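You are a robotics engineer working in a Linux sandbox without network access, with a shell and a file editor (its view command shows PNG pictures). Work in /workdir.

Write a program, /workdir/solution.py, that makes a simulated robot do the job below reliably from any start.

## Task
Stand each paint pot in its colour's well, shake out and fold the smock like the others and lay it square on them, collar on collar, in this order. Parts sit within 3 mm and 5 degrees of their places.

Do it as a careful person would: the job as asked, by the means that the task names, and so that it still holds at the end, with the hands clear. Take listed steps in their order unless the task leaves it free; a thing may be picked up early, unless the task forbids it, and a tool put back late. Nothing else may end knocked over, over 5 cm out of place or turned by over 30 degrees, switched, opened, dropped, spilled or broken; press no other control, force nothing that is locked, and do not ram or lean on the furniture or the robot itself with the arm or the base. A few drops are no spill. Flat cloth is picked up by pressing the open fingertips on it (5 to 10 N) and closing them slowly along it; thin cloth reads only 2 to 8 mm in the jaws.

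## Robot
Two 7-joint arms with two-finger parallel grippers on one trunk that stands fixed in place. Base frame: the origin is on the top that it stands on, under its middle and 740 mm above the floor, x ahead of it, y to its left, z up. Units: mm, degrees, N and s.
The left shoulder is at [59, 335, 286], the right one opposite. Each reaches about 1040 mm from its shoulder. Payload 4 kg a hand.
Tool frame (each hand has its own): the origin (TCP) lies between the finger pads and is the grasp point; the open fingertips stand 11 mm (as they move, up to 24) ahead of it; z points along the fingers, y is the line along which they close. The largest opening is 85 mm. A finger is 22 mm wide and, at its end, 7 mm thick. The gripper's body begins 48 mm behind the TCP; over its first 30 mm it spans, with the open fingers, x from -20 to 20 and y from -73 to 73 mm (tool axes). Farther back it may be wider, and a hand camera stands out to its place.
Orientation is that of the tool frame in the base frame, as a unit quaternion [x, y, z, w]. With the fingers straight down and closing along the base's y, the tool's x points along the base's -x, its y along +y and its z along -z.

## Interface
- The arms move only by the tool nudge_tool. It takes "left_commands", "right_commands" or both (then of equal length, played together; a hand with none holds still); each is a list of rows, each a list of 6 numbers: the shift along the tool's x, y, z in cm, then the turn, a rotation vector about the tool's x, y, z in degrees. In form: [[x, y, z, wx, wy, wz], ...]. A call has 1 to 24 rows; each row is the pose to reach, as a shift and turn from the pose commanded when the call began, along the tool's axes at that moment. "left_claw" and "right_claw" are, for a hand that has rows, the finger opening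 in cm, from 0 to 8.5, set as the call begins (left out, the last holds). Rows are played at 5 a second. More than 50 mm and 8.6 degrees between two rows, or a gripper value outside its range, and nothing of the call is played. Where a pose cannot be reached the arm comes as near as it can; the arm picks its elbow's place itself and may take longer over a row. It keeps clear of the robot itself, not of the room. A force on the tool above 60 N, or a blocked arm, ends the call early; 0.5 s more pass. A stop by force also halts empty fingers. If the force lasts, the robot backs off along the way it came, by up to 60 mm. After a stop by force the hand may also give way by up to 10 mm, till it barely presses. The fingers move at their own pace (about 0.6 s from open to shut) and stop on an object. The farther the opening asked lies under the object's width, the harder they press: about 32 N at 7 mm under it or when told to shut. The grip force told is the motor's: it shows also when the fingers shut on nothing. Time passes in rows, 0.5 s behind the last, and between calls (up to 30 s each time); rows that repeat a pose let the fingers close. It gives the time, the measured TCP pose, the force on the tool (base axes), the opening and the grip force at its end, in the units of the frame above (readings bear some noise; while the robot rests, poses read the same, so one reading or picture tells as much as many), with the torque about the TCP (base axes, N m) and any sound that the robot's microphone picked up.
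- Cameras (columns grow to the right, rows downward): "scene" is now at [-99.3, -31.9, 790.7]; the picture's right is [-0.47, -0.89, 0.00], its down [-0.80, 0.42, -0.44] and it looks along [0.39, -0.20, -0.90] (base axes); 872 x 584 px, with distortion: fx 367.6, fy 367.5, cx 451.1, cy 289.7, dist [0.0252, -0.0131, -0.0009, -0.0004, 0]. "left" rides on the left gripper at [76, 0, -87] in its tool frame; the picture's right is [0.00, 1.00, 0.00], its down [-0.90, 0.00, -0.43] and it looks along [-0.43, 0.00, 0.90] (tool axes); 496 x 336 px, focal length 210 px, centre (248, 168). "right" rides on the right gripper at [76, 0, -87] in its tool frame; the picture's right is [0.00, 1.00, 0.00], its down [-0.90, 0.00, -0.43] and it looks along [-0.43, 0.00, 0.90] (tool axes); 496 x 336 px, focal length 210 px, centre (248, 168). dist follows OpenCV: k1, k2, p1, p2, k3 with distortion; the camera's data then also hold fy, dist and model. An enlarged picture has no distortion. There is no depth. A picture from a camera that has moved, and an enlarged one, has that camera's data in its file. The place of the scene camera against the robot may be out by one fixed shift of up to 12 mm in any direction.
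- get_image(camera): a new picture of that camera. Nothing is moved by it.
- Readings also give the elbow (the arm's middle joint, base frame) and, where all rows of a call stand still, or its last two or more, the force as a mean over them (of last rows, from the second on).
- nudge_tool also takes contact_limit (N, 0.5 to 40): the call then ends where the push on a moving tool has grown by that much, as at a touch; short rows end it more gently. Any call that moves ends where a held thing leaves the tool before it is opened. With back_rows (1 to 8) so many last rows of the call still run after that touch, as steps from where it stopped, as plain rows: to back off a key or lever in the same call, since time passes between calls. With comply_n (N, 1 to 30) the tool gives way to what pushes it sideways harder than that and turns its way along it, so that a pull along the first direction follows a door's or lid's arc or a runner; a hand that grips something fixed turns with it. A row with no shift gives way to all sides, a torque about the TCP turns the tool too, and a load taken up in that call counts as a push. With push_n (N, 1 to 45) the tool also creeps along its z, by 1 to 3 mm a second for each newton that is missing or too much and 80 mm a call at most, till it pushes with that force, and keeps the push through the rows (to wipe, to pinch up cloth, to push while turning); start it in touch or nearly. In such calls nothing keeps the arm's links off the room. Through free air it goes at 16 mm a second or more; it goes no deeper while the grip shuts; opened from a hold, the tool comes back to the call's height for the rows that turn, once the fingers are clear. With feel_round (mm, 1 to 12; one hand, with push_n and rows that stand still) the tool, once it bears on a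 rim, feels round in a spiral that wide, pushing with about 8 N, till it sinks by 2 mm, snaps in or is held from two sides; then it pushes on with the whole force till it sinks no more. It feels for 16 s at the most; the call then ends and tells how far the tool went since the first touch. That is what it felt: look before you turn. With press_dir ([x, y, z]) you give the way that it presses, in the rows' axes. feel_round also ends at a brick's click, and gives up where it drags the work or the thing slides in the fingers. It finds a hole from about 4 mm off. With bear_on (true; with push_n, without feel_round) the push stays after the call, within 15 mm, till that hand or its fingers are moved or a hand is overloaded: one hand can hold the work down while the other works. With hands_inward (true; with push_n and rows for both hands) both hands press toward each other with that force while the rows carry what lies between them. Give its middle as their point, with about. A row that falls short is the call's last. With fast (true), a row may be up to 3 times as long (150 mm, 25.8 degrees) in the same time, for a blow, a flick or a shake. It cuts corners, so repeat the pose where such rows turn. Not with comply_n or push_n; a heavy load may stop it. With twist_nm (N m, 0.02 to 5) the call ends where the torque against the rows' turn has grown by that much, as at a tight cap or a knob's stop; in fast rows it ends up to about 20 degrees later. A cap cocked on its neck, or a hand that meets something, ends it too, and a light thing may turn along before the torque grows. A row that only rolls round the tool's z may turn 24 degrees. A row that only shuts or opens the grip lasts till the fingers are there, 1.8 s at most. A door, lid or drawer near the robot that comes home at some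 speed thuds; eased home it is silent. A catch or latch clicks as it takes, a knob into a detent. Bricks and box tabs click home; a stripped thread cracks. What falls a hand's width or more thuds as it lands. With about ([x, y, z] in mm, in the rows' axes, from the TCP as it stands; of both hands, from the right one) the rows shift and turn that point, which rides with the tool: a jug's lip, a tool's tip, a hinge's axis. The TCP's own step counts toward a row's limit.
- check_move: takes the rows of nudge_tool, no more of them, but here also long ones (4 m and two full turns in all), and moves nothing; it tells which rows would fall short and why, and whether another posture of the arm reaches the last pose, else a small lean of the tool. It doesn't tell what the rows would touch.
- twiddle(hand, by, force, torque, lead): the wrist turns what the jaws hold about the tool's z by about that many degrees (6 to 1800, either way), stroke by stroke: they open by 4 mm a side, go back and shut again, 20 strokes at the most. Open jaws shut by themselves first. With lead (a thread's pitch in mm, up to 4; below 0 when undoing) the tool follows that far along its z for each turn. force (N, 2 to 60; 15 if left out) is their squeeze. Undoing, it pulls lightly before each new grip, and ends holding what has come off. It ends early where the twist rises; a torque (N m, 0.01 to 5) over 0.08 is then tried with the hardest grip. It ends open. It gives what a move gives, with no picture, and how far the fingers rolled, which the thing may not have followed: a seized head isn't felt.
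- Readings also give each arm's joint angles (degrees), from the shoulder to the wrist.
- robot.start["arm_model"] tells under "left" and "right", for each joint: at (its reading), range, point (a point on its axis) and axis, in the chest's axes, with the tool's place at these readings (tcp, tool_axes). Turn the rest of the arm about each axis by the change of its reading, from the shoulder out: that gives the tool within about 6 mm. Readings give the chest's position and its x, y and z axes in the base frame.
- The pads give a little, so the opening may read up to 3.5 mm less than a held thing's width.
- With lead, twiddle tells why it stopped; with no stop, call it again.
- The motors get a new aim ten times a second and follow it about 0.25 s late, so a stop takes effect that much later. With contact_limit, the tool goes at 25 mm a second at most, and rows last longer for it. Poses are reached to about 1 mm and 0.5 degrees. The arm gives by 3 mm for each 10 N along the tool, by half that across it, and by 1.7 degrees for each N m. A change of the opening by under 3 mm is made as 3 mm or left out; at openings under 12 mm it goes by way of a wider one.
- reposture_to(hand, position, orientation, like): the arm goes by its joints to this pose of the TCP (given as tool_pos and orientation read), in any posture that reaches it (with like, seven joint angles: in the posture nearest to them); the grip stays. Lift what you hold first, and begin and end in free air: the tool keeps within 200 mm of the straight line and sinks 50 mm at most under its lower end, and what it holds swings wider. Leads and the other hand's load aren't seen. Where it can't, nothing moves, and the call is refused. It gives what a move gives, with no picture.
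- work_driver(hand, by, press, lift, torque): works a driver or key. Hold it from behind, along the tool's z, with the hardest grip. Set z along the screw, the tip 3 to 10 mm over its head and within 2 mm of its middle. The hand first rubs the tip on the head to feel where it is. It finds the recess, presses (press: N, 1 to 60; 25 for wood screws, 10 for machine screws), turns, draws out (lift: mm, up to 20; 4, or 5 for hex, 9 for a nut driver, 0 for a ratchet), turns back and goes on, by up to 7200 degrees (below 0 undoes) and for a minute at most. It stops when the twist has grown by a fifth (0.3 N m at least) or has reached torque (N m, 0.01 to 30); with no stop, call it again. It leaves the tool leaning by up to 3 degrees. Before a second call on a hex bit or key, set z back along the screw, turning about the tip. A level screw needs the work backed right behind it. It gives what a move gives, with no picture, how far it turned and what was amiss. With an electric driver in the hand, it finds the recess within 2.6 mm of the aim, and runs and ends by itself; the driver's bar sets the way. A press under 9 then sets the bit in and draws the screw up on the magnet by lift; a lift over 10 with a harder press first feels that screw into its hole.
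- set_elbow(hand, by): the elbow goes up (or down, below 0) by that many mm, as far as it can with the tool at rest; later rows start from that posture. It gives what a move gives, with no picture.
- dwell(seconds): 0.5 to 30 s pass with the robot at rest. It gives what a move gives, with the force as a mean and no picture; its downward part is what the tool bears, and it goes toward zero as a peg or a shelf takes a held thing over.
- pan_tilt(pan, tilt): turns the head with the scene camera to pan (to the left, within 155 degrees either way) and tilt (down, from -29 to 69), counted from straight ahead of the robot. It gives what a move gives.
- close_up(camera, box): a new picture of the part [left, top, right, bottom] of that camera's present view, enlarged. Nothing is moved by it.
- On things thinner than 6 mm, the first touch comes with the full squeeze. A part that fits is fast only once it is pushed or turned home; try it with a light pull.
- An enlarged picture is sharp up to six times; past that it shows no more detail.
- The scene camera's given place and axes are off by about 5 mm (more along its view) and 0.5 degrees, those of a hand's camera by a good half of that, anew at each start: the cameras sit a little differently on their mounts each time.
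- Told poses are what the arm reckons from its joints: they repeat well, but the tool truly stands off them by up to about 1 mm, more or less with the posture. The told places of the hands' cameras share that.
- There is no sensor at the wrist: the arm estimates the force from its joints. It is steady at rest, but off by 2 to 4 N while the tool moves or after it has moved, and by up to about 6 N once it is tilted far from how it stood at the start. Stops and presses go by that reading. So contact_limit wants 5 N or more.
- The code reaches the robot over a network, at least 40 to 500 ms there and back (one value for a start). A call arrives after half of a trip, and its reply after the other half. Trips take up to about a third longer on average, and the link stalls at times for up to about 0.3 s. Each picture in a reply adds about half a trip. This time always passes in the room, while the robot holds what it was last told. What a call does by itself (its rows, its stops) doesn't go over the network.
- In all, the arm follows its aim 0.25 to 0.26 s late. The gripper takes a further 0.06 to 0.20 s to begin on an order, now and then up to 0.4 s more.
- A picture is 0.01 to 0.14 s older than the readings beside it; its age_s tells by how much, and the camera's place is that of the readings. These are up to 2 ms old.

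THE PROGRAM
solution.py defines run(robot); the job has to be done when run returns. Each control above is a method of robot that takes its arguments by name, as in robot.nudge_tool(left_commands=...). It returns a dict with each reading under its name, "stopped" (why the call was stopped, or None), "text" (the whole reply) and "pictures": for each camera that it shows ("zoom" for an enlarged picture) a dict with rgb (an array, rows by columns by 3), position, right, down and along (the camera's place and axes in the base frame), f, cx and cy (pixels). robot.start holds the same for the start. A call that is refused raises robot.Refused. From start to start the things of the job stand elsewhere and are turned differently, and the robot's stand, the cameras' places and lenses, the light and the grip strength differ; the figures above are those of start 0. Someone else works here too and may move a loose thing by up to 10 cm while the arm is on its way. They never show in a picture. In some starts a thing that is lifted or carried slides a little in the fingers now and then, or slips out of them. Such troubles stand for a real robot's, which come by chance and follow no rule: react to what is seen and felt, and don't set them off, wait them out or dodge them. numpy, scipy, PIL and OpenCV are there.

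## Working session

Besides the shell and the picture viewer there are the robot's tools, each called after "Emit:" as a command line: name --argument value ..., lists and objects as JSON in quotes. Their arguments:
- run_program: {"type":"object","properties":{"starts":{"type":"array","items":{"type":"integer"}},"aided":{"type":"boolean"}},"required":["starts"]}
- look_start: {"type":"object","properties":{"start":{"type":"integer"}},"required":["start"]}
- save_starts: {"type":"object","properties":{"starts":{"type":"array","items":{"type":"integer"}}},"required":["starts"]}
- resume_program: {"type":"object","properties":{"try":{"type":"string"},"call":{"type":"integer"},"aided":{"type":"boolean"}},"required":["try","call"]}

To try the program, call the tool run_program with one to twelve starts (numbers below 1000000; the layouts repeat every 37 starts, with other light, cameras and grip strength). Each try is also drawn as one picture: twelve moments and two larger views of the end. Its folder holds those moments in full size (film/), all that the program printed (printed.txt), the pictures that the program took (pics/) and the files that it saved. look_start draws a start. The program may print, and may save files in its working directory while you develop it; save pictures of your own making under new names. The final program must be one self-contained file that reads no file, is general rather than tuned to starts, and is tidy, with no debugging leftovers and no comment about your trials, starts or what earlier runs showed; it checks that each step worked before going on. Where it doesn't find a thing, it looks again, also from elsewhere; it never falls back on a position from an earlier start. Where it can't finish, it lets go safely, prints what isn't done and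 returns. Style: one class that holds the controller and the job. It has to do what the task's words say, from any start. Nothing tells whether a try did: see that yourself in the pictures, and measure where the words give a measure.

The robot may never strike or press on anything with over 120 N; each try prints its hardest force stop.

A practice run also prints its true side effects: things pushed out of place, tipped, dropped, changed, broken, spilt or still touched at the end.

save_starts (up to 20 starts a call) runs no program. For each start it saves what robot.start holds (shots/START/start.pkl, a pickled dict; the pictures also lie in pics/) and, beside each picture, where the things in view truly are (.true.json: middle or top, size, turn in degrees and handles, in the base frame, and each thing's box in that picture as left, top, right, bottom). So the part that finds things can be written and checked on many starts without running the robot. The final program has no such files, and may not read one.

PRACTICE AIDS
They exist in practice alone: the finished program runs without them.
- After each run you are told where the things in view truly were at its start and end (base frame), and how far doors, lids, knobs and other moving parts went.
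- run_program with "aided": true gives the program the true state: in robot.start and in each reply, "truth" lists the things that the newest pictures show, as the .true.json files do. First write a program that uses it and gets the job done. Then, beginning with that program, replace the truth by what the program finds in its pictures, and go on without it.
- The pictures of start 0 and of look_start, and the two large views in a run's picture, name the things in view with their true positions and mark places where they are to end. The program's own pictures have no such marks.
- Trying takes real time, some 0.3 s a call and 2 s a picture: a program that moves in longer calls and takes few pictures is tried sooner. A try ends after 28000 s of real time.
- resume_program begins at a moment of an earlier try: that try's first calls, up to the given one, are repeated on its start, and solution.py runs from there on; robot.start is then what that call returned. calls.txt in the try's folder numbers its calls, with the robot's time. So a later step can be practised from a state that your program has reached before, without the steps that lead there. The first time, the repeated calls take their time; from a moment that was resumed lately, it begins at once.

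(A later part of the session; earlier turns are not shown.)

View /workdir/dev/v.jpg

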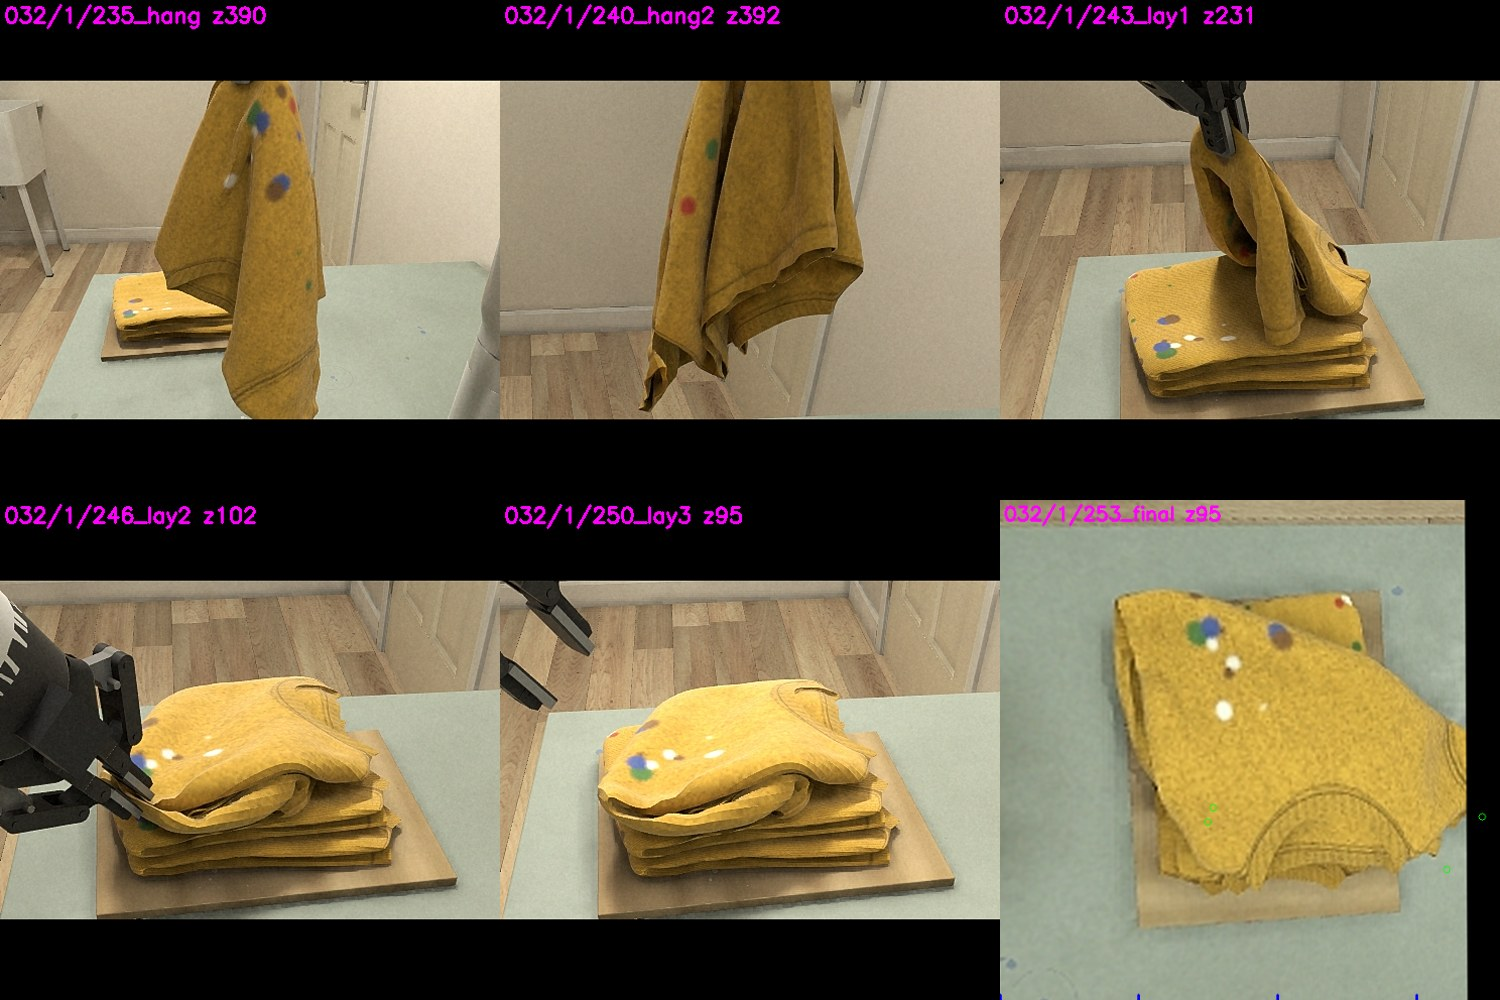

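```bash
cd /workdir; ls; ls dev; wc -l src/*.py; cat src/a_head.py
```

```text
dev
pics
runs
shots
solution.py
src
start0
__pycache__
base.py
build.py
c1.py
c2.py
c3.py
callpic.py
data.py
e1.py
e10.py
e11.py
e12.py
e13.py
e14.py
e2.py
e3.py
e4.py
e5.py
e6.py
e7.py
e8.py
e9.py
geo.py
job.py
k.py
last.py
lib.py
mont.py
o.py
p1.py
p2.py
res.py
sheet0.jpg
sheet12.jpg
sheet24.jpg
show.py
t.py
t_fit.py
t_held.py
t_sat.py
t_scene.py
trace.py
v.jpg
v.png
v1.jpg
v2.jpg
x1.py
x2.py
  304 src/a_head.py
  255 src/b_core.py
  351 src/c_pots.py
  269 src/d_cloth.py
    3 src/z_note.py
 1182 total
"""Stand the paint pots in their wells, then shake out, fold and stack the smock.

Lengths are in mm and angles in degrees, in the robot's base frame. A hand pose is
[x, y, z, yaw, lean x, lean y]: the point of the shut fingertips, the heading of the
camera side with the fingers down, and the way the fingers then swing from the vertical.
"""
import itertools

import cv2
import numpy as np
from scipy.optimize import least_squares
from scipy.spatial.transform import Rotation

HANDS = ('left', 'right')
OTHER = {'left': 'right', 'right': 'left'}

# The robot
UPPER_ARM, FOREARM, WRIST_TO_TIP, TCP_TO_TIP, PAD_TO_TIP = 421, 314, 334, 24, 12
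CAMERA_FROM_TIP = np.array([76., 0., -111.])
CLEAR_ROWS = 0.57   # share of a hand camera's rows that the fingers never cover

# The pots and their holder
COLOURS = ('red', 'orange', 'green', 'blue', 'black')
POT_RADIUS, POT_HEIGHT, LID_RADIUS, LID_HEIGHT = 17.5, 45, 18.7, 10.5
HOLE_RADIUS, RING_RADIUS, BOARD_TOP, WELL_FLOOR, HOLDER_TOP = 18.2, 24, 9, 17.5, 27
PAD_HEIGHT = 39     # where the pads grip a standing pot, over its foot
CARRY_HEIGHT = 105

# The smocks. Points on one are given from the middle of its hem: to the side, then toward the collar.
HALF_OUTLINE = np.array([[0, 0], [160, 0], [158, 255], [190, 228], [245, 300], [140, 373], [52, 422], [0, 412]])
FOLDED, PILE_TOP = np.array([189, 229]), 51
SLEEVE_GRIP = 195   # how far to the side a sleeve is pinched


def heading(angle):
    return np.array([np.cos(np.radians(angle)), np.sin(np.radians(angle))])


def bearing(vector):
    return np.degrees(np.arctan2(vector[1], vector[0]))


def wrap(angle):
    return (angle + 180) % 360 - 180


def across(vector):
    return np.array([-vector[1], vector[0]])


def norm(vector):
    return np.linalg.norm(vector, axis=-1)


def placed(points, frame):
    """Plane points from a frame [x, y, heading], whose second axis has that heading, in the base frame."""
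    return frame[:2] + np.asarray(points) @ [heading(frame[2] - 90), heading(frame[2])]


def local(points, frame):
    return (points - frame[:2]) @ np.array([heading(frame[2] - 90), heading(frame[2])]).T


def pose(point, z, yaw, lean=(0, 0)):
    return np.array([point[0], point[1], z, yaw, lean[0], lean[1]], float)


def swing(lean):
    return Rotation.from_rotvec([lean[1], -lean[0], 0], degrees=True).as_matrix()


def axes(p):
    """The tool's axes at a pose, as the columns of a matrix."""
    c, s = heading(p[3])
    return swing(p[4:]) @ np.array([[c, s, 0], [s, -c, 0], [0, 0, -1]])


def pose_of(tip, frame):
    """The pose with these tool axes and this fingertip point."""
    flat = norm(frame[:2, 2])
    lean = frame[:2, 2] / max(flat, 1e-9) * np.degrees(np.arctan2(flat, -frame[2, 2]))
    return pose(tip, tip[2], bearing(swing(lean).T @ frame[:, 0]), lean)


def lifted(points, z):
    points = np.asarray(points, float)
    return np.concatenate([points, np.full(points.shape[:-1] + (1,), float(z))], -1)


def project(picture, points):
    """Pixel places of points in space; far outside the picture for those it can't show."""
    rays = np.asarray(points, float) - picture['position']
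    depth = np.maximum(rays @ picture['along'], 1e-3)
    x, y = rays @ picture['right'] / depth, rays @ picture['down'] / depth
    r2 = np.minimum(x * x + y * y, 3)
    k1, k2, p1, p2, k3 = picture.get('dist', np.zeros(5))
    gain = 1 + k1 * r2 + k2 * r2 ** 2 + k3 * r2 ** 3
    x, y = np.clip(x, -5, 5), np.clip(y, -5, 5)
    x, y = x * gain + 2 * p1 * x * y + p2 * (r2 + 2 * x * x), y * gain + p1 * (r2 + 2 * y * y) + 2 * p2 * x * y
    return np.stack([picture['cx'] + picture['f'] * x, picture['cy'] + picture.get('fy', picture['f']) * y], -1)


def sample(picture, points):
    """Colours at a grid of points in space, with the table's colour as 1; NaN where unseen."""
    uv = project(picture, points).astype(np.float32)
    return cv2.remap(picture['tones'], uv[..., 0], uv[..., 1], cv2.INTER_LINEAR,
                     borderMode=cv2.BORDER_CONSTANT, borderValue=(np.nan,) * 3)


def grid(centre, reach, step):
    """A square grid of plane points; x grows with the row and y with the column."""
    line = np.arange(-reach, reach + step / 2, step)
    return np.stack(np.meshgrid(centre[0] + line, centre[1] + line, indexing='ij'), -1)


def coloured(tones, name):
    """Mask of the samples that have a material's colour."""
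    r, g, b = np.moveaxis(tones, -1, 0)
    if name == 'red':
        return (g < 0.5 * r) & (b < 0.55 * r) & (b > 0.7 * g) & (r > 0.35)
    if name == 'orange':
        return (g < 0.64 * r) & (b < 0.34 * r) & (b < 0.68 * g) & (r > 0.45)
    if name == 'green':
        return (r < 0.82 * g) & (b < 0.8 * g) & (g > 0.2)
    if name == 'blue':
        return (r < 0.72 * b) & (g < 0.76 * b) & (b > 0.35)
    if name == 'black':
        return (r < 0.58) & (g < 0.48) & (b < 0.52) & (np.ptp(tones, axis=-1) < 0.16)
    if name == 'beech':
        return (g > 0.53 * r) & (g < 0.72 * r) & (b >= 0.34 * r) & (b < 0.58 * r) & (r > 0.7)
    if name == 'wood':
        return (g > 0.53 * r) & (g < 0.88 * r) & (b >= 0.34 * r) & (b < 0.78 * r)
    return (abs(r - g) < 0.04 * g) & (abs(b - g) < 0.08 * g) & (g > 0.45)


def disc(radius):
    line = np.arange(-int(radius), int(radius) + 1)
    return (np.hypot(line[:, None], line) <= radius).astype(np.uint8)


def tidy(mask, close, opening):
    """Bridges gaps and drops specks of these radii (in cells)."""
    mask = cv2.morphologyEx(mask.astype(np.uint8), cv2.MORPH_CLOSE, disc(close))
    return cv2.morphologyEx(mask, cv2.MORPH_OPEN, disc(opening)) > 0


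def yellow(tones):
    """Mask of the cloth in a grid of colours; against wood it has to be the stronger in colour."""
    r, g, b = np.moveaxis(tones, -1, 0)
    strength = 1 - 2 * b / (r + g + 1e-3)
    wood = cv2.dilate(tidy((strength > 0.16) & (strength < 0.45), 0, 3).astype(np.uint8), disc(3))
    return (strength > 0.31 + 0.16 * wood) & (g > 0.64 * r) & (g < 0.98 * r) & (r > 0.2)


def blobs(mask):
    """The connected parts of a mask, with their holes filled, the largest first."""
    outlines = cv2.findContours(mask.astype(np.uint8), cv2.RETR_EXTERNAL, cv2.CHAIN_APPROX_NONE)[0]
    outlines = sorted(outlines, key=cv2.contourArea, reverse=True)[:8]
    return [cv2.drawContours(np.zeros(mask.shape, np.uint8), [o], 0, 1, -1) > 0 for o in outlines]


def rim(mask):
    return mask & (cv2.erode(mask.astype(np.uint8), disc(1)) == 0)


def climb(score, starts, steps, halvings=4):
    """The best of some rows of parameters, improved in ever smaller steps, and its score."""
    starts = np.asarray(starts, float)
    best = starts[score(starts).argmax()]
    moves = np.array(list(itertools.product((0, -1, 1), repeat=len(best)))) * steps
    for _ in range(60):
        scores = score(best + moves)
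        best = best + moves[scores.argmax()]
        if scores.argmax() == 0:
            moves, halvings = moves / 2, halvings - 1
            if halvings < 0:
                break
    return best, scores.max()


def contrast(picture, points, normals, palest=np.inf):
    """How clearly the picture shows an edge along each row of points in space, where the inside isn't too pale."""
    steps = [norm(np.log((sample(picture, points + gap * normals) + 0.05)
                         / (sample(picture, points - gap * normals) + 0.05))) for gap in (0.4, 1, 2.5)]
    inside = sample(picture, points - 1.5 * normals).min(-1) < palest
    return (inside * np.tanh(np.nan_to_num(steps) * 1.5)).mean((0, 2))


def fit_circle(picture, guess, reach, radii, free_height=False):
    """Middle and contrast of level circles about one point within reach of a guess."""
    normals = np.tile(lifted(heading(np.arange(0, 360, 7.5)).T, 0), (len(radii), 1))
    outline = np.repeat(radii, 48)[:, None] * normals
    return climb(lambda middles: contrast(picture, middles[:, None] + outline, normals),
                 lifted(grid(guess, reach, 1).reshape(-1, 2), guess[2]), [0.5, 0.5, 4 * free_height])


def fit_held_pot(picture, foot, frame):
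    """Shift (along x and z of a frame) from its expected foot, and contrast, of a pot that is gripped along y."""
    lid, base = (lifted(heading(angles).T, 0) for angles in (np.r_[130:231:5], np.r_[-50:51:5]))
    outline = np.vstack([LID_RADIUS * lid + [0, 0, POT_HEIGHT - 0.5], POT_RADIUS * base + [0, 0, 0.5]]) @ frame.T
    normals = np.vstack([lid, base]) @ frame.T

    def score(shifts):
        points = foot + (shifts @ frame[:, ::2].T)[:, None] + outline
        return contrast(picture, points, normals, 0.6) - abs(shifts) @ [1 / 100, 1 / 45]

    return climb(score, list(itertools.product(range(-9, 10), range(-14, 10))), [0.5, 0.5])


def fit_lying_pot(picture, guess):
    """Middle, heading of the lid and contrast of a lying pot that is seen from above."""
    along = np.linspace(-POT_HEIGHT / 2 + 2, POT_HEIGHT / 2 - 1.5, 16)
    radii = np.where(along > POT_HEIGHT / 2 - LID_HEIGHT, LID_RADIUS, POT_RADIUS)
    arc = heading(np.linspace(25, 155, 8)).T
    outline = np.vstack([np.c_[along, side * radii, 0 * along + 2, np.tile([0, side, 0], (16, 1))] for side in (-1, 1)]
                        + [np.c_[np.full(8, end * POT_HEIGHT / 2), radius * arc, np.tile([end, 0, 0], (8, 1))]
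                           for end, radius in ((-1, POT_RADIUS - 1), (1, LID_RADIUS - 1))])

    def score(pots):
        turns = Rotation.from_euler('z', pots[:, 3:], degrees=True).as_matrix().transpose(0, 2, 1)
        return contrast(picture, pots[:, None, :3] + outline[:, :3] @ turns, outline[:, 3:] @ turns)

    starts = [[*point, LID_RADIUS, angle] for point in grid(guess, 6, 3).reshape(-1, 2) for angle in range(0, 180, 9)]
    first = climb(score, starts, [1, 1, 3, 3])
    return max(first, climb(score, [first[0] + [0, 0, 0, 180]], [1, 1, 3, 3]), key=lambda fit: fit[1])


def smock_distance(points):
    """How far points in a smock's own frame lie outside (or, below 0, inside) its flat outline."""
    points = np.stack([abs(points[..., 0]), points[..., 1]], -1)[..., None, :]
    starts, edges = HALF_OUTLINE[:-1], np.diff(HALF_OUTLINE, axis=0)
    offsets = points - starts
    shares = np.clip((offsets * edges).sum(-1) / (edges ** 2).sum(-1), 0, 1)
    rising = offsets[..., 1] / np.where(edges[:, 1], edges[:, 1], 1e-9)
    crossings = ((rising >= 0) & (rising < 1) & (rising * edges[:, 0] > offsets[..., 0])).sum(-1)
    return norm(offsets - shares[..., None] * edges).min(-1) * (1 - 2 * (crossings % 2))


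def mirrored(points, offset, angle):
    """Plane points mirrored in the line that lies this far along a heading, and their distance past it."""
    normal = np.moveaxis(heading(angle), 0, -1)
    past = (points * normal).sum(-1) - offset
    return points - 2 * past[..., None] * normal, past


def fit_smock(outline, creases):
    """Fits a smock with one fold to outline points; gives its frame, the fold (offset, heading) and the misfit."""
    middle = outline.mean(0)
    outline = outline[::max(1, len(outline) // 110)] - middle
    distances = smock_distance(grid((0, 230), 600, 3)).astype(np.float32)

    def score(shapes):
        x, y, turn, offset, angle = shapes.T[..., None]
        images, past = mirrored(outline, offset, angle)
        c, s = heading(turn)
        layers = []
        for dx, dy in ((p[..., 0] - x, p[..., 1] - y) for p in (outline, images)):
            row, column = (((600 + d) / 3).astype(np.float32) for d in (dx * s - dy * c, dx * c + dy * s))
            layers.append(cv2.remap(distances, column, row, cv2.INTER_LINEAR, borderMode=cv2.BORDER_REPLICATE))
        return -np.minimum(abs(np.maximum(np.minimum(*layers), past)), 22).mean(-1)

    fits = []
    for offset, angle in creases:
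        offset -= middle @ heading(angle)
        for sector in range(0, 360, 60):
            starts = [[*(heading(angle) * (offset - depth) + heading(angle + 90) * aside), turn, offset, angle]
                      for turn in range(sector, sector + 60, 6) for depth in range(0, 240, 15) for aside in range(-60, 61, 20)]
            fits.append(climb(score, starts, [6, 6, 3, 4, 2], 2))
    (x, y, turn, offset, angle), fit = max(fits, key=lambda fit: fit[1])
    return np.r_[middle + [x, y] - 230 * heading(turn), turn], (offset + middle @ heading(angle), angle), -fit


def long_sides(cells):
    """The three longest straight sides of a patch's hull, each as offset and outward heading."""
    hull = cv2.approxPolyDP(cv2.convexHull(cells.astype(np.float32)), 10, True)[:, 0].astype(float)
    sides = sorted(zip(hull, np.roll(hull, -1, 0)), key=lambda side: -norm(side[1] - side[0]))[:3]
    angles = [bearing(b - a) + 90 * np.sign(across(b - a) @ (a - cells.mean(0))) for a, b in sides]
    return [(a @ heading(angle), angle) for (a, _), angle in zip(sides, angles)]


def outline_of(points, known, cloth):
    """The points round a patch, but for those where it goes on out of sight."""
    row, column = cv2.findContours(cloth.astype(np.uint8), cv2.RETR_EXTERNAL, cv2.CHAIN_APPROX_NONE)[0][0][:, 0, ::-1].T
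    clear = cv2.erode(known.astype(np.uint8), disc(2))[row, column] > 0
    return points[row[clear], column[clear]]


def seams(picture, frame):
    """How much a folded smock shows of the dark lines of a neckband at the end that its frame points to."""
    tones = sample(picture, lifted(placed(grid((0, 0), 45, 1) * [1, 0.6] + [0, 68], frame), PILE_TOP))
    light = cv2.blur(np.nan_to_num(tones[..., 0]), (1, 5))
    lines = cv2.morphologyEx(light, cv2.MORPH_BLACKHAT, np.ones((1, 13), np.uint8))
    plain = cv2.erode(yellow(tones).astype(np.uint8), disc(6))
    return (plain * lines).mean()


def boxed(cells, rough):
    """The frame (at the middle of its low end, about along a heading) and the width and length of an oblong patch."""
    angle = rough + (cv2.minAreaRect(cells.astype(np.float32))[2] - rough + 45) % 90 - 45
    flat = local(cells, np.r_[0, 0, angle])
    low, high = np.percentile(flat[:, 0], [2, 98])
    middle, width = (low + high) / 2, (high - low) / 0.96
    end = flat[abs(flat[:, 0] - middle) < 20, 1].min(initial=flat[:, 1].mean())
    return np.r_[placed([middle, end], np.r_[0, 0, angle]), angle], np.array([width, flat[:, 1].max() - end])
```

```bash
cd /workdir; cat src/b_core.py
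```

```text
class Job:
    """The controller and the job."""

    def __init__(self, robot):
        self.robot = robot
        self.state = robot.start
        chest = np.array(self.state['chest position'])
        models = self.state['arm_model']
        self.shoulder = {h: chest + [*models[h]['point'][0][:2], models[h]['point'][1][2]] for h in HANDS}
        self.handed = {h: np.sign(models[h]['axis'][0][2]) for h in HANDS}
        self.table_colour = {}
        self.mount_error = {}
        self.scene_shift = np.zeros(3)
        self.last_hand, self.lid_width = 'right', 2 * LID_RADIUS
        self.forward = self.leftward = self.far = self.left = None
        self.wells, self.pots, self.seated = {}, {}, set()
        self.pile = self.smock = None
        self.blocked = []

    # ---------------------------------------------------------------- arms

    def call(self, control, **arguments):
        reply = getattr(self.robot, control)(**arguments)
        if 'left_tool_pos' in reply:
            self.state = reply
        return reply

    def where(self, hand):
        frame = Rotation.from_quat(self.state[hand + '_orientation']).as_matrix()
        return pose_of(np.array(self.state[hand + '_tool_pos']) + TCP_TO_TIP * frame[:, 2], frame)

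    def width(self, hand):
        return self.state[hand + '_grip_width']

    def posture(self, hand, p):
        """Elbow, wrist and the wrist's bend and roll at a pose, with the elbow at its highest."""
        fingers = axes(p)[:, 2]
        wrist = p[:3] - WRIST_TO_TIP * fingers
        span = wrist - self.shoulder[hand]
        length = np.clip(norm(span), UPPER_ARM - FOREARM + 1, UPPER_ARM + FOREARM - 1)
        corner = np.arccos((UPPER_ARM ** 2 + length ** 2 - FOREARM ** 2) / (2 * UPPER_ARM * length))
        rise = np.arctan2(span[2], norm(span[:2])) + corner
        elbow = self.shoulder[hand] + UPPER_ARM * np.r_[np.cos(rise) * heading(bearing(span)), np.sin(rise)]
        bend = np.degrees(np.arccos(np.clip(fingers @ (wrist - elbow) / norm(wrist - elbow), -1, 1)))
        return elbow, wrist, bend, wrap(p[3] - bearing(span))

    def in_reach(self, hand, p):
        elbow, wrist, bend, _ = self.posture(hand, p)
        span = wrist - self.shoulder[hand]
        apart = norm(wrist[:2] - self.shoulder[OTHER[hand]][:2]) > 200 and norm(wrist[:2]) > 90
        return 268 < norm(span) < 705 and norm(span[:2]) > 200 and bend < 111 and apart

    def reachable(self, hand, p):
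        """The pose, leaned toward or away from the shoulder by as little as brings it in reach."""
        outward = heading(bearing(p[:2] - self.shoulder[hand][:2]))
        frame = axes(p)
        for angle in sorted(range(-50, 86, 2), key=abs):
            leaned = pose_of(p[:3], swing(outward * angle) @ frame)
            if self.in_reach(hand, leaned):
                return leaned
        return p

    def between(self, hand, a, b, share):
        """A pose on the way from a to b; the wrist turns the way that stays inside its range."""
        roll = [self.posture(hand, p)[3] for p in (a, b)]
        swept = wrap((b[3] - roll[1]) - (a[3] - roll[0]))
        step = b - a
        step[3] = roll[1] - roll[0] + swept
        return a + share * step

    def rows(self, ways, step, turn):
        """Poses of equal number for the hands, through their waypoints, in steps that the arm takes."""
        path = [{h: self.where(h) for h in ways}]

        def steps(goals, slack):
            first, last = path[-1], {h: self.reachable(h, p) for h, p in goals.items()}
            count = max(1, int(np.ceil(max(self.stride(first[h], last[h], step, turn) for h in ways) - slack)))
            return [{h: self.between(h, first[h], last[h], (i + 1) / count) for h in ways} for i in range(count)]

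        for waypoints in zip(*ways.values()):
            for marks in steps(dict(zip(ways, waypoints)), 0):
                path += steps(marks, 0.05)
        return {h: [row[h] for row in path[1:]] for h in ways}

    @staticmethod
    def stride(a, b, step, turn):
        first, second = axes(a), axes(b)
        shift = norm(b[:3] - a[:3] - TCP_TO_TIP * (second[:, 2] - first[:, 2]))
        angle = np.degrees(np.arccos(np.clip((np.trace(first.T @ second) - 1) / 2, -1, 1)))
        return max(shift / step, angle / turn)

    def play(self, paths, claws=None, **options):
        """Plays poses as rows; returns why the robot stopped, if it did."""
        for first in range(0, len(next(iter(paths.values()))), 24):
            arguments = dict(options)
            for hand, path in paths.items():
                here = self.where(hand)
                frame = axes(here)
                arguments[hand + '_commands'] = [
                    [*(frame.T @ (p[:3] - here[:3] - TCP_TO_TIP * (axes(p)[:, 2] - frame[:, 2])) / 10).tolist(),
                     *Rotation.from_matrix(frame.T @ axes(p)).as_rotvec(degrees=True).tolist()]
                    for p in path[first:first + 24]]
                if claws and hand in claws:
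                    arguments[hand + '_claw'] = claws[hand] / 10
            try:
                stopped = self.call('nudge_tool', **arguments)['stopped']
            except self.robot.Refused as refusal:
                stopped = str(refusal)
            if stopped:
                return stopped
        return None

    def move(self, ways, claws=None, step=44, turn=7.5, rest=0, **options):
        """Takes hands through waypoints; true if they arrive."""
        ways = {h: [w] if isinstance(w, np.ndarray) else w for h, w in ways.items()}
        paths = {h: path + path[-1:] * rest for h, path in self.rows(ways, step, turn).items()}
        if self.play(paths, claws, **options):
            return False
        return all(self.stride(self.where(h), path[-1], 12, 4) < 1 for h, path in paths.items())

    def grip(self, claws, rows=1, **options):
        arguments = {h + '_commands': [[0] * 6] * rows for h in claws}
        arguments.update({h + '_claw': width / 10 for h, width in claws.items() if width is not None})
        return self.call('nudge_tool', **arguments, **options)

    def raise_elbow(self, hand):
        """Brings back an elbow that has drifted to the side, where it could meet a wall, or behind the shoulder."""
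        here = self.where(hand)
        if self.state[hand + '_joint angles'][1] < 3 and here[2] > 300 and self.width(hand) > 60:
            self.unwind(hand)
        elif norm(self.posture(hand, here)[0] - self.state[hand + '_elbow']) > 90:
            try:
                self.call('set_elbow', hand=hand, by=250)
            except self.robot.Refused:
                pass

    def travel(self, hand, goal, claw=None, height=130):
        """Takes one hand to a pose, over the things on the table."""
        self.raise_elbow(hand)
        here = self.where(hand)
        way = [goal]
        if norm(goal[:2] - here[:2]) > 15 or abs(wrap(goal[3] - here[3])) > 15:
            way = [pose(p, height, p[3], p[4:]) for p in (here, goal) if p[2] < height - 5] + way
        return self.move({hand: way}, None if claw is None else {hand: claw})

    def rest_pose(self, hand):
        """Where a hand waits: high over the table, clear of the pots and of the wall on the left."""
        base = self.shoulder[hand][:2]
        middle = self.holder() @ self.leftward
        side = min(middle + 380, self.left - 150) if hand == 'left' else middle - 420
        offset = np.clip(side - base @ self.leftward, *((-60, 300) if hand == 'left' else (-300, 0)))
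        point = base + self.spot(np.sqrt(420 ** 2 - offset ** 2), offset)
        return pose(point, 330, bearing(point - base))

    def park(self, hand):
        goal = self.rest_pose(hand)
        if norm(self.where(hand)[:3] - goal[:3]) > 40 and not self.travel(hand, goal, 85):
            self.unwind(hand)

    def unwind(self, hand):
        """Goes by the joints to the rest pose, with the elbow up and the wrist in mid range."""
        goal = self.rest_pose(hand)
        elbow, wrist, bend, _ = self.posture(hand, goal)
        slope = np.degrees(np.arccos((elbow - self.shoulder[hand])[2] / UPPER_ARM))
        joints = [self.handed[hand] * goal[3], slope, 0, 180 - bend - slope, 0, bend, 0]
        try:
            self.call('reposture_to', hand=hand, position=(goal[:3] + [0, 0, TCP_TO_TIP]).tolist(),
                      orientation=Rotation.from_matrix(axes(goal)).as_quat().tolist(), like=list(map(float, joints)))
        except self.robot.Refused:
            self.move({hand: goal})

    # ---------------------------------------------------------------- cameras

    def camera_pose(self, hand, point, height, yaw, pitch=0):
        """The pose that puts a hand's camera at this height over a point."""
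        p = pose(point, height, yaw, heading(yaw) * pitch)
        for _ in range(3):
            p[:3] = np.r_[point, height] - axes(p) @ CAMERA_FROM_TIP
            p = self.reachable(hand, p)
        return p

    def view_pose(self, hand, point, height, yaw):
        """A pose whose camera, at this height, has a point in the middle of its free view."""
        p = self.camera_pose(hand, point[:2], height, yaw, 5)
        for _ in range(2):
            sight = axes(p) @ [-0.16, 0, 1]
            p = self.camera_pose(hand, point[:2] + sight[:2] / sight[2] * (height - point[2]), height, yaw, 5)
        return p

    def corrected(self, picture, error):
        """A hand camera's picture with the error of its mount (shift, turn; camera axes) taken out."""
        frame = np.array([picture[k] for k in ('right', 'down', 'along')]).T
        right, down, along = (frame @ Rotation.from_rotvec(error[3:], degrees=True).as_matrix()).T
        return dict(picture, position=picture['position'] + frame @ error[:3], right=right, down=down, along=along)

    def prepared(self, camera, picture, whole):
        """Adds a picture's colours as shares of the table's, which takes out the light and the cast."""
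        rgb = cv2.GaussianBlur(picture['rgb'].astype(np.float32), (0, 0), 0.7)
        if whole:
            points = grid((200, -100), 900, 15)
            bare = norm(points - [150, -100]) < 450 if self.far is None else self.on_table(points, 20)
            seen = sample(dict(picture, tones=rgb), lifted(points, 0))[bare]
            r, g, b = seen.T
            seen = seen[(r < 1.14 * g) & (r > 0.75 * g) & (b > 0.68 * g) & (b < 1.1 * g) & (g > 70)]
            if len(seen) > 60 or camera not in self.table_colour:
                self.table_colour[camera] = np.median(seen if len(seen) else rgb.reshape(-1, 3), 0)
        picture = dict(picture, tones=rgb / self.table_colour[camera])
        if camera == 'scene':
            return dict(picture, position=picture['position'] + self.scene_shift)
        return self.corrected(picture, self.mount_error[camera]) if camera in self.mount_error else picture

    def look(self, camera):
        picture = self.prepared(camera, self.call('get_image', camera=camera)['pictures'][camera], True)
        if camera != 'scene':
            picture['tones'][int(CLEAR_ROWS * len(picture['tones'])):] = np.nan
        return picture

    def enlarge(self, camera, picture, point, reach):
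        """A close-up of what lies within reach of a point that the picture shows."""
        corners = project(picture, lifted(grid(point, reach, 2 * reach), point[2])).reshape(-1, 2)
        size = picture['tones'].shape[1::-1]
        low = np.clip(corners.min(0), 0, np.subtract(size, 24))
        box = [*low, *np.clip(corners.max(0), low + 24, size)]
        reply = self.call('close_up', camera=camera, box=[int(x) for x in box])
        return self.prepared(camera, reply['pictures']['zoom'], False)

    # ---------------------------------------------------------------- the table

    def on_table(self, points, margin=0):
        """Which plane points lie between the robot and the table's far edge."""
        ahead = points @ self.forward
        return (ahead > self.far - 760) & (ahead < self.far - margin)

    def spot(self, ahead, aside):
        """The plane point with these coordinates along the table's axes."""
        return ahead * self.forward + aside * self.leftward

    def find_table(self, picture):
        """Finds the table's far edge and its axes; true if a long straight edge shows."""
        points = grid((200, -150), 1100, 4)
        tones = sample(picture, lifted(points, 0))
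        top = np.any(blobs(tidy(coloured(tones, 'table'), 2, 4))[:2], 0)
        inside = cv2.erode(np.isfinite(tones[..., 0]).astype(np.uint8), disc(4)) > 0
        border = points[rim(top) & inside]
        best = 0
        for angle in np.arange(-60, 60, 0.25):
            counts, steps = np.histogram(border @ heading(angle), np.arange(250, 1000, 3))
            counts = np.convolve(counts, [1, 2, 1], 'same')
            if counts.max() > best:
                best, self.forward, self.far = counts.max(), heading(angle), steps[counts.argmax()] + 3.5
        self.leftward = across(self.forward)
        bare = tidy(coloured(tones, 'table'), 1, 6) & self.on_table(points, 30)
        self.left = np.percentile(points[bare] @ self.leftward, 99.5) if bare.any() else 0
        return best > 100
```

```bash
cd /workdir; cat src/d_cloth.py
```

```text
    # ---------------------------------------------------------------- finding the smocks

    def overlook(self, point, height=560, yaw=0):
        """A close view of what lies round a point, from straight above with the right hand's camera."""
        self.park('left')
        self.travel('right', self.view_pose('right', np.r_[point, 0], height, bearing(self.forward) + yaw), 85, 200)
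        return self.look('right')

    def cloth_patches(self, picture, height):
        """Plane points, where the picture shows the table off the pile, and the patches of cloth there."""
        points = grid(picture['position'], 520, 3)
        tones = sample(picture, lifted(points, height))
        known = np.isfinite(tones[..., 0]) & self.on_table(points, 2)
        known &= (abs(local(points, np.r_[self.holder(), bearing(self.forward)])) > [98, 70]).any(-1)
        if self.pile is not None:
            known &= (abs(local(points, self.pile)) > FOLDED / 2 + 20).any(-1)
        cloth = tidy(tidy(yellow(tones) & known, 0, 1), 3, 1)
        return points, known, [patch for patch in blobs(cloth) if patch.sum() > 250]

    def find_pile(self):
        """Finds the pile's middle and the heading of its collars; true if found."""
        for aside in (-730, -560, -880):
            self.pile = None
            picture = self.overlook(self.holder() + self.spot(80, aside), yaw=-90)
            points, _, patches = self.cloth_patches(picture, PILE_TOP)
            for patch in patches:
                middle, size, angle = cv2.minAreaRect(points[patch].astype(np.float32))
                if patch.sum() * 9 > 0.85 * np.prod(size) and norm(np.sort(size) - FOLDED - 10) < 45:
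                    self.pile = np.r_[middle, angle + 90 * (size[1] > size[0])]
                    picture = self.enlarge('right', picture, np.r_[middle, PILE_TOP], 140)
                    self.pile = max(self.pile, self.pile + [0, 0, 180], key=lambda frame: seams(picture, frame))
                    self.keep('pile', picture, pile=self.pile)
                    return True
        return False

    def bench(self):
        """The free stretch of table between the pots and the pile: its left and right end and its depth."""
        corners = placed(grid((0, 0), 1, 2).reshape(-1, 2) * (FOLDED / 2 + 20), self.pile)
        depth = self.far - self.shoulder['right'][:2] @ self.forward - 88
        return self.holder() @ self.leftward - 105, (corners @ self.leftward).max(), depth

    def find_smock(self):
        """The points of the loose smock, those of its outline, and whether its painted front is up; None if not found."""
        left, right, _ = self.bench()
        bench = self.spot(self.far - 210, (left + right) / 2)
        for point in (self.smock, bench, self.pile[:2] - 300 * self.forward, bench - 300 * self.forward):
            for _ in range(3):
                behind = abs(wrap(bearing(point - self.shoulder['right'][:2]) - bearing(self.forward))) > 70
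                picture = self.overlook(point, yaw=-90 * behind)
                points, known, patches = self.cloth_patches(picture, 8)
                if not patches:
                    break
                self.smock = points[patches[0]].mean(0)
                if norm(self.smock - point) < 90:
                    self.keep('smock', picture, pile=self.pile, far=self.far, forward=self.forward)
                    inner = points[cv2.erode(patches[0].astype(np.uint8), disc(4)) > 0]
                    r, g, b = sample(picture, lifted(inner[None], 8))[0].T
                    paint = ((g < 0.62 * r) | (g > r) | (b > 0.62 * g)).sum()
                    self.note('paint', paint)
                    return points[patches[0]], outline_of(points, known, patches[0]), paint > 40
                point = self.smock
        return None

    # ---------------------------------------------------------------- handling cloth

    def pinch_pose(self, hand, point, closing):
        """Cost and pose for a pinch on the table with the jaws closing about along a heading."""
        best = (np.inf, None)
        for twist, side, pitch in itertools.product(range(-60, 61, 15), (90, -90), range(-32, 33, 8)):
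            p = pose(point, 7, closing + twist + side, heading(closing + twist + side) * pitch)
            roll = abs(self.posture(hand, p)[3])
            if roll < 140 and self.in_reach(hand, p) and self.in_reach(hand, p + [0, 0, 40, 0, 0, 0]):
                cost = abs(twist) / 15 + abs(pitch) / 10 + roll / 200 + heading(p[3]) @ self.leftward / 2
                best = min(best, (cost, p), key=lambda option: option[0])
        return best

    def pinch(self, poses, opening):
        """Presses open fingertips on the cloth and shuts them; true if each hand has some."""
        for hand in poses:
            self.raise_elbow(hand)
        ways = {}
        for hand, p in poses.items():
            here = self.where(hand)
            ways[hand] = [pose(here, max(here[2], 130), here[3], here[4:]), pose(p, 130, p[3], p[4:]), p]
        if not self.move(ways, dict.fromkeys(poses, opening)):
            return False
        for _ in range(4):
            self.grip(dict.fromkeys(poses), 3, push_n=7)
            if min(self.state[h + '_wrist_force'][2] for h in poses) > 4:
                break
        self.grip(dict.fromkeys(poses, 0), 2, push_n=7)
        return self.holds_cloth(*poses)

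    def holds_cloth(self, *hands):
        return all(self.width(hand) > 0.9 for hand in hands)

    def release(self, hands, way=np.zeros(2)):
        """Lets the cloth go, strokes its end down along a way and lifts the hands off it."""
        self.grip(dict.fromkeys(hands, 30), 2)
        self.move({h: [self.where(h) + np.r_[way * s, z, 0, 0, 0] for s, z in ((30, 4), (40, 30), (40, 110))] for h in hands},
                  step=28)

    def shake(self, hands):
        """Flaps what the hands hold to and fro."""
        swings = [np.r_[self.forward * 55, -25, 0, 0, 0], np.r_[self.forward * -25, 15, 0, 0, 0]]
        self.play({h: [self.where(h) + s for s in swings * 3] + [self.where(h)] * 5 for h in hands}, fast=True)

    def take_ends(self, cells):
        """Lifts the smock by a tip, trails it on the table and takes the farthest tip as well; true if both are held."""
        left, right, _ = self.bench()
        tip = cells[norm(cells - cells.mean(0)).argmax()]
        tip = cells[norm(cells - tip) < 32].mean(0)
        cost, grip = self.pinch_pose('right', tip, bearing(tip - cells.mean(0)) + 90)
        if cost == np.inf or not self.pinch({'right': grip}, 45):
            return False
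        base, along = self.shoulder['right'][:2], bearing(self.forward)
        start = self.spot(self.far - 90, left + 65)
        way = [pose(cells.mean(0), 300, grip[3])]
        for angle in np.linspace(bearing(cells.mean(0) - base), bearing(start - base), 4)[:-1]:
            way.append(pose(base + heading(angle) * np.clip(norm(cells.mean(0) - base), 380, 500), 620, angle))
        self.move({'right': way + [pose(start, 600, along - 30)]})
        self.move({'right': [pose(start, 400, along - 60), pose(self.spot(self.far - 150, left - 455), 200, along - 90)]})
        if not self.holds_cloth('right'):
            return False
        self.travel('left', self.view_pose('left', np.r_[self.spot(self.far - 140, left - 110), 0], 450, along - 90), 85)
        picture = self.look('left')
        self.keep('tail', picture, pile=self.pile, far=self.far, forward=self.forward)
        points, _, patches = self.cloth_patches(picture, 8)
        if not patches:
            return False
        cells = points[patches[0]]
        tip = cells[norm(cells - self.where('right')[:2]).argmax()]
        tip = cells[norm(cells - tip) < 30].mean(0)
        cost, grip = self.pinch_pose('left', tip, along)
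        return cost < np.inf and self.pinch({'left': grip}, 45)

    def carry(self, ahead, heights, span, middle, yaws, lean=0):
        """Poses of both hands, this far apart along the table, at their places past its edge and their heights."""
        ahead, heights = np.broadcast_to(ahead, 2), np.broadcast_to(heights, 2)
        return {h: pose(self.spot(self.far + ahead[i], middle + (0.5 - i) * span), heights[i], yaws[i], lean * self.forward)
                for i, h in enumerate(HANDS)}

    def follow(self, stations, **options):
        return self.move({h: [station[h] for station in stations] for h in HANDS}, **options)

    def shake_out(self, middle, rise, longest):
        """Lifts the smock past the table's edge, pulls it taut and shakes it; gives the span and yaws, or None."""
        first, second = (self.where(h) for h in HANDS)
        turn = wrap(bearing(self.leftward) - bearing(first[:2] - second[:2]))
        yaws = [first[3] + turn, second[3] + turn]
        span = norm(first[:3] - second[:3]) - 15
        self.move({h: pose(p, max(p[2], 150), p[3]) for h, p in zip(HANDS, (first, second))})
        self.follow([self.carry(-60, 400 + rise, span, middle, yaws), self.carry(55, 420 + rise, span, middle, yaws)], rest=2)
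        if not self.holds_cloth(*HANDS):
            return None
        self.follow([self.carry(55, 420 + rise, longest, middle, yaws)], step=6, contact_limit=5)
        span = norm(self.where('left')[:2] - self.where('right')[:2]) - 10
        self.follow([self.carry(55, 420 + rise, span, middle, yaws)])
        self.shake(HANDS)
        self.note('span', span)
        self.keep('hang', self.look('scene'))
        return (span, yaws) if self.holds_cloth(*HANDS) else None

    def lay_open(self):
        """Shakes out the smock that both hands hold and draws it in over the table's edge."""
        left, right, depth = self.bench()
        middle = left - 255
        held = self.shake_out(middle, np.zeros(2), 540)
        if held:
            span, yaws = held
            end = -min(depth, 360)
            short = min(span, left - right - 30)
            self.follow([self.carry(40, 230, span, middle, yaws), self.carry(-170, 200, span, middle, yaws),
                         self.carry(end + 20, 70, span, middle, yaws),
                         self.carry(end, 14, short, min(middle + (span - short) / 2, left - 15 - short / 2), yaws)], step=35)
            self.smock = self.spot(self.far - 190, middle)
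        self.release(HANDS)

    def side_grips(self, frame, side, cells):
        """Point and closing heading of the pinches at one side's hem corner and on top of its sleeve."""
        flat = local(cells, frame) * [side, 1]
        corner = flat[((flat @ [1, -1]) - 3 * np.maximum(norm(flat - HALF_OUTLINE[1]) - 50, 0)).argmax()]
        corner = placed(flat[norm(flat - corner) < 28].mean(0) * [side, 1], frame)
        normal = heading(55)
        for lateral in range(SLEEVE_GRIP, 140, -5):
            seam = np.array([lateral, np.interp(lateral, *HALF_OUTLINE[[5, 4]].T)])
            strip = flat[(abs((flat - seam) @ across(normal)) < 5) & (norm(flat - seam) < 40)]
            seam = placed((seam + (((strip - seam) @ normal).max(initial=-40) - 8) * normal) * [side, 1], frame)
            if self.on_table(seam, 22):
                break
        return [(corner, frame[2] - 90 * side), (seam, frame[2] - 55 * side)]

    def pinch_both(self, grips, opening=30):
        """Pinches at two points, the one on the left with the left hand; true if both hold."""
        grips = sorted(grips, key=lambda grip: -grip[0] @ self.leftward)
        options = {h: self.pinch_pose(h, *grip) for h, grip in zip(HANDS, grips)}
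        self.note('pinch', options)
        return all(cost < np.inf for cost, _ in options.values()) and self.pinch({h: o[1] for h, o in options.items()}, opening)

    def lay_side(self, frame, grips):
        """Shakes out the smock that is held by one side, draws it in over the table's edge and folds that side in."""
        left, _, depth = self.bench()
        collar_left = heading(frame[2]) @ self.leftward > 0
        rise = np.array([collar_left, not collar_left]) * (abs(local(grips[1][0], frame)[0]) - 138)
        middle = left - (275 if collar_left else 205)
        held = self.shake_out(middle, rise, 370)
        if held:
            span, yaws = held[0] - 16, held[1]
            fold = max(-355, -depth)
            self.follow([self.carry(40, 230 + rise, span, middle, yaws), self.carry(-170, 200 + rise, span, middle, yaws),
                         self.carry(fold, 95 + 1.3 * rise, span, middle, yaws)], step=35)
            self.keep('drag', self.look('scene'))
            landing = fold + 38 + rise
            self.follow([self.carry(fold, 48 + rise, span, middle, yaws, -5),
                         self.carry(landing - 15, 32 + rise / 3, span, middle, yaws, -28),
                         self.carry(landing, 18, span, middle, yaws, -35)], step=18)
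            self.keep('land', self.look('scene'))
            self.smock = self.spot(self.far + fold + 150, left - 245)
        self.release(HANDS, self.forward)
        return bool(held)

    def fold_over(self, hands, line):
        """Carries what the hands have pinched in an arc over a line (offset, heading), and lets it go there."""
        ways = {}
        for hand in hands:
            here = self.where(hand)
            way = mirrored(here[:2], *line)[0] - here[:2]
            ways[hand] = [pose(here[:2] + share * way, 18 + rise * norm(way) / 2, here[3], -lean * way / norm(way))
                          for share, rise, lean in ((0.2, 0.4, 0), (0.5, 0.7, 10), (0.8, 0.4, 28), (1, 0, 35))]
        self.move(ways, step=20)
        self.keep('over' + 'one' * (len(hands) == 1), self.look('scene'))
        held = self.holds_cloth(*hands)
        self.release(hands, way / norm(way))
        return held

    def fold_hem(self, frame, length):
        """Folds the hem of a strip (with its frame at the middle of the hem) up toward the collar."""
        cost, grip = self.pinch_pose('right', placed([0, 8], frame), frame[2])
        if cost == np.inf or not self.pinch({'right': grip}, 30):
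            return False
        return self.fold_over(['right'], (frame[:2] @ heading(frame[2]) + length - FOLDED[1] + 6, frame[2]))

    def stack(self, frame):
        """Scoops the folded smock up at its fold (the frame's origin), turns it over and lays it on the pile."""
        inward, outward = heading(frame[2]), -heading(self.pile[2])

        def ways(side):
            scoop = [pose(placed([0, s], frame), z, frame[2] + side, 35 * inward) for s, z in ((-16, 90), (2, 17.5), (30, 15.8))]
            lay = [pose(self.pile[:2] + s * outward, PILE_TOP + z, bearing(outward) + side, -lean * outward)
                   for s, z, lean in ((-150, 260, 0), (-150, 170, 0), (-60, 160, 0), (20, 120, 15), (68, 55, 30), (85, 22, 35))]
            return scoop, lay

        scoop, lay = min(map(ways, (90, -90)), key=lambda way: max(abs(self.posture('right', p)[3]) for p in way[0] + way[1]))
        self.travel('right', scoop[0], 50)
        self.move({'right': scoop[1:]}, step=15)
        self.grip({'right': 0}, 3)
        self.keep('scoopone', self.look('scene'))
        if not self.holds_cloth('right'):
            return False
        self.move({'right': [pose(placed([0, 55], frame), 90, scoop[0][3], 30 * inward),
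                             pose(placed([0, 110], frame), 180, scoop[0][3], 15 * inward),
                             pose(placed([0, 130], frame), 310, scoop[0][3], 10 * inward), lay[0]]}, step=30, rest=6)
        self.keep('carryone', self.look('scene'))
        self.move({'right': lay[1:]}, step=20)
        self.keep('layone', self.look('scene'))
        held = self.holds_cloth('right')
        self.release(['right'], outward)
        return held
```

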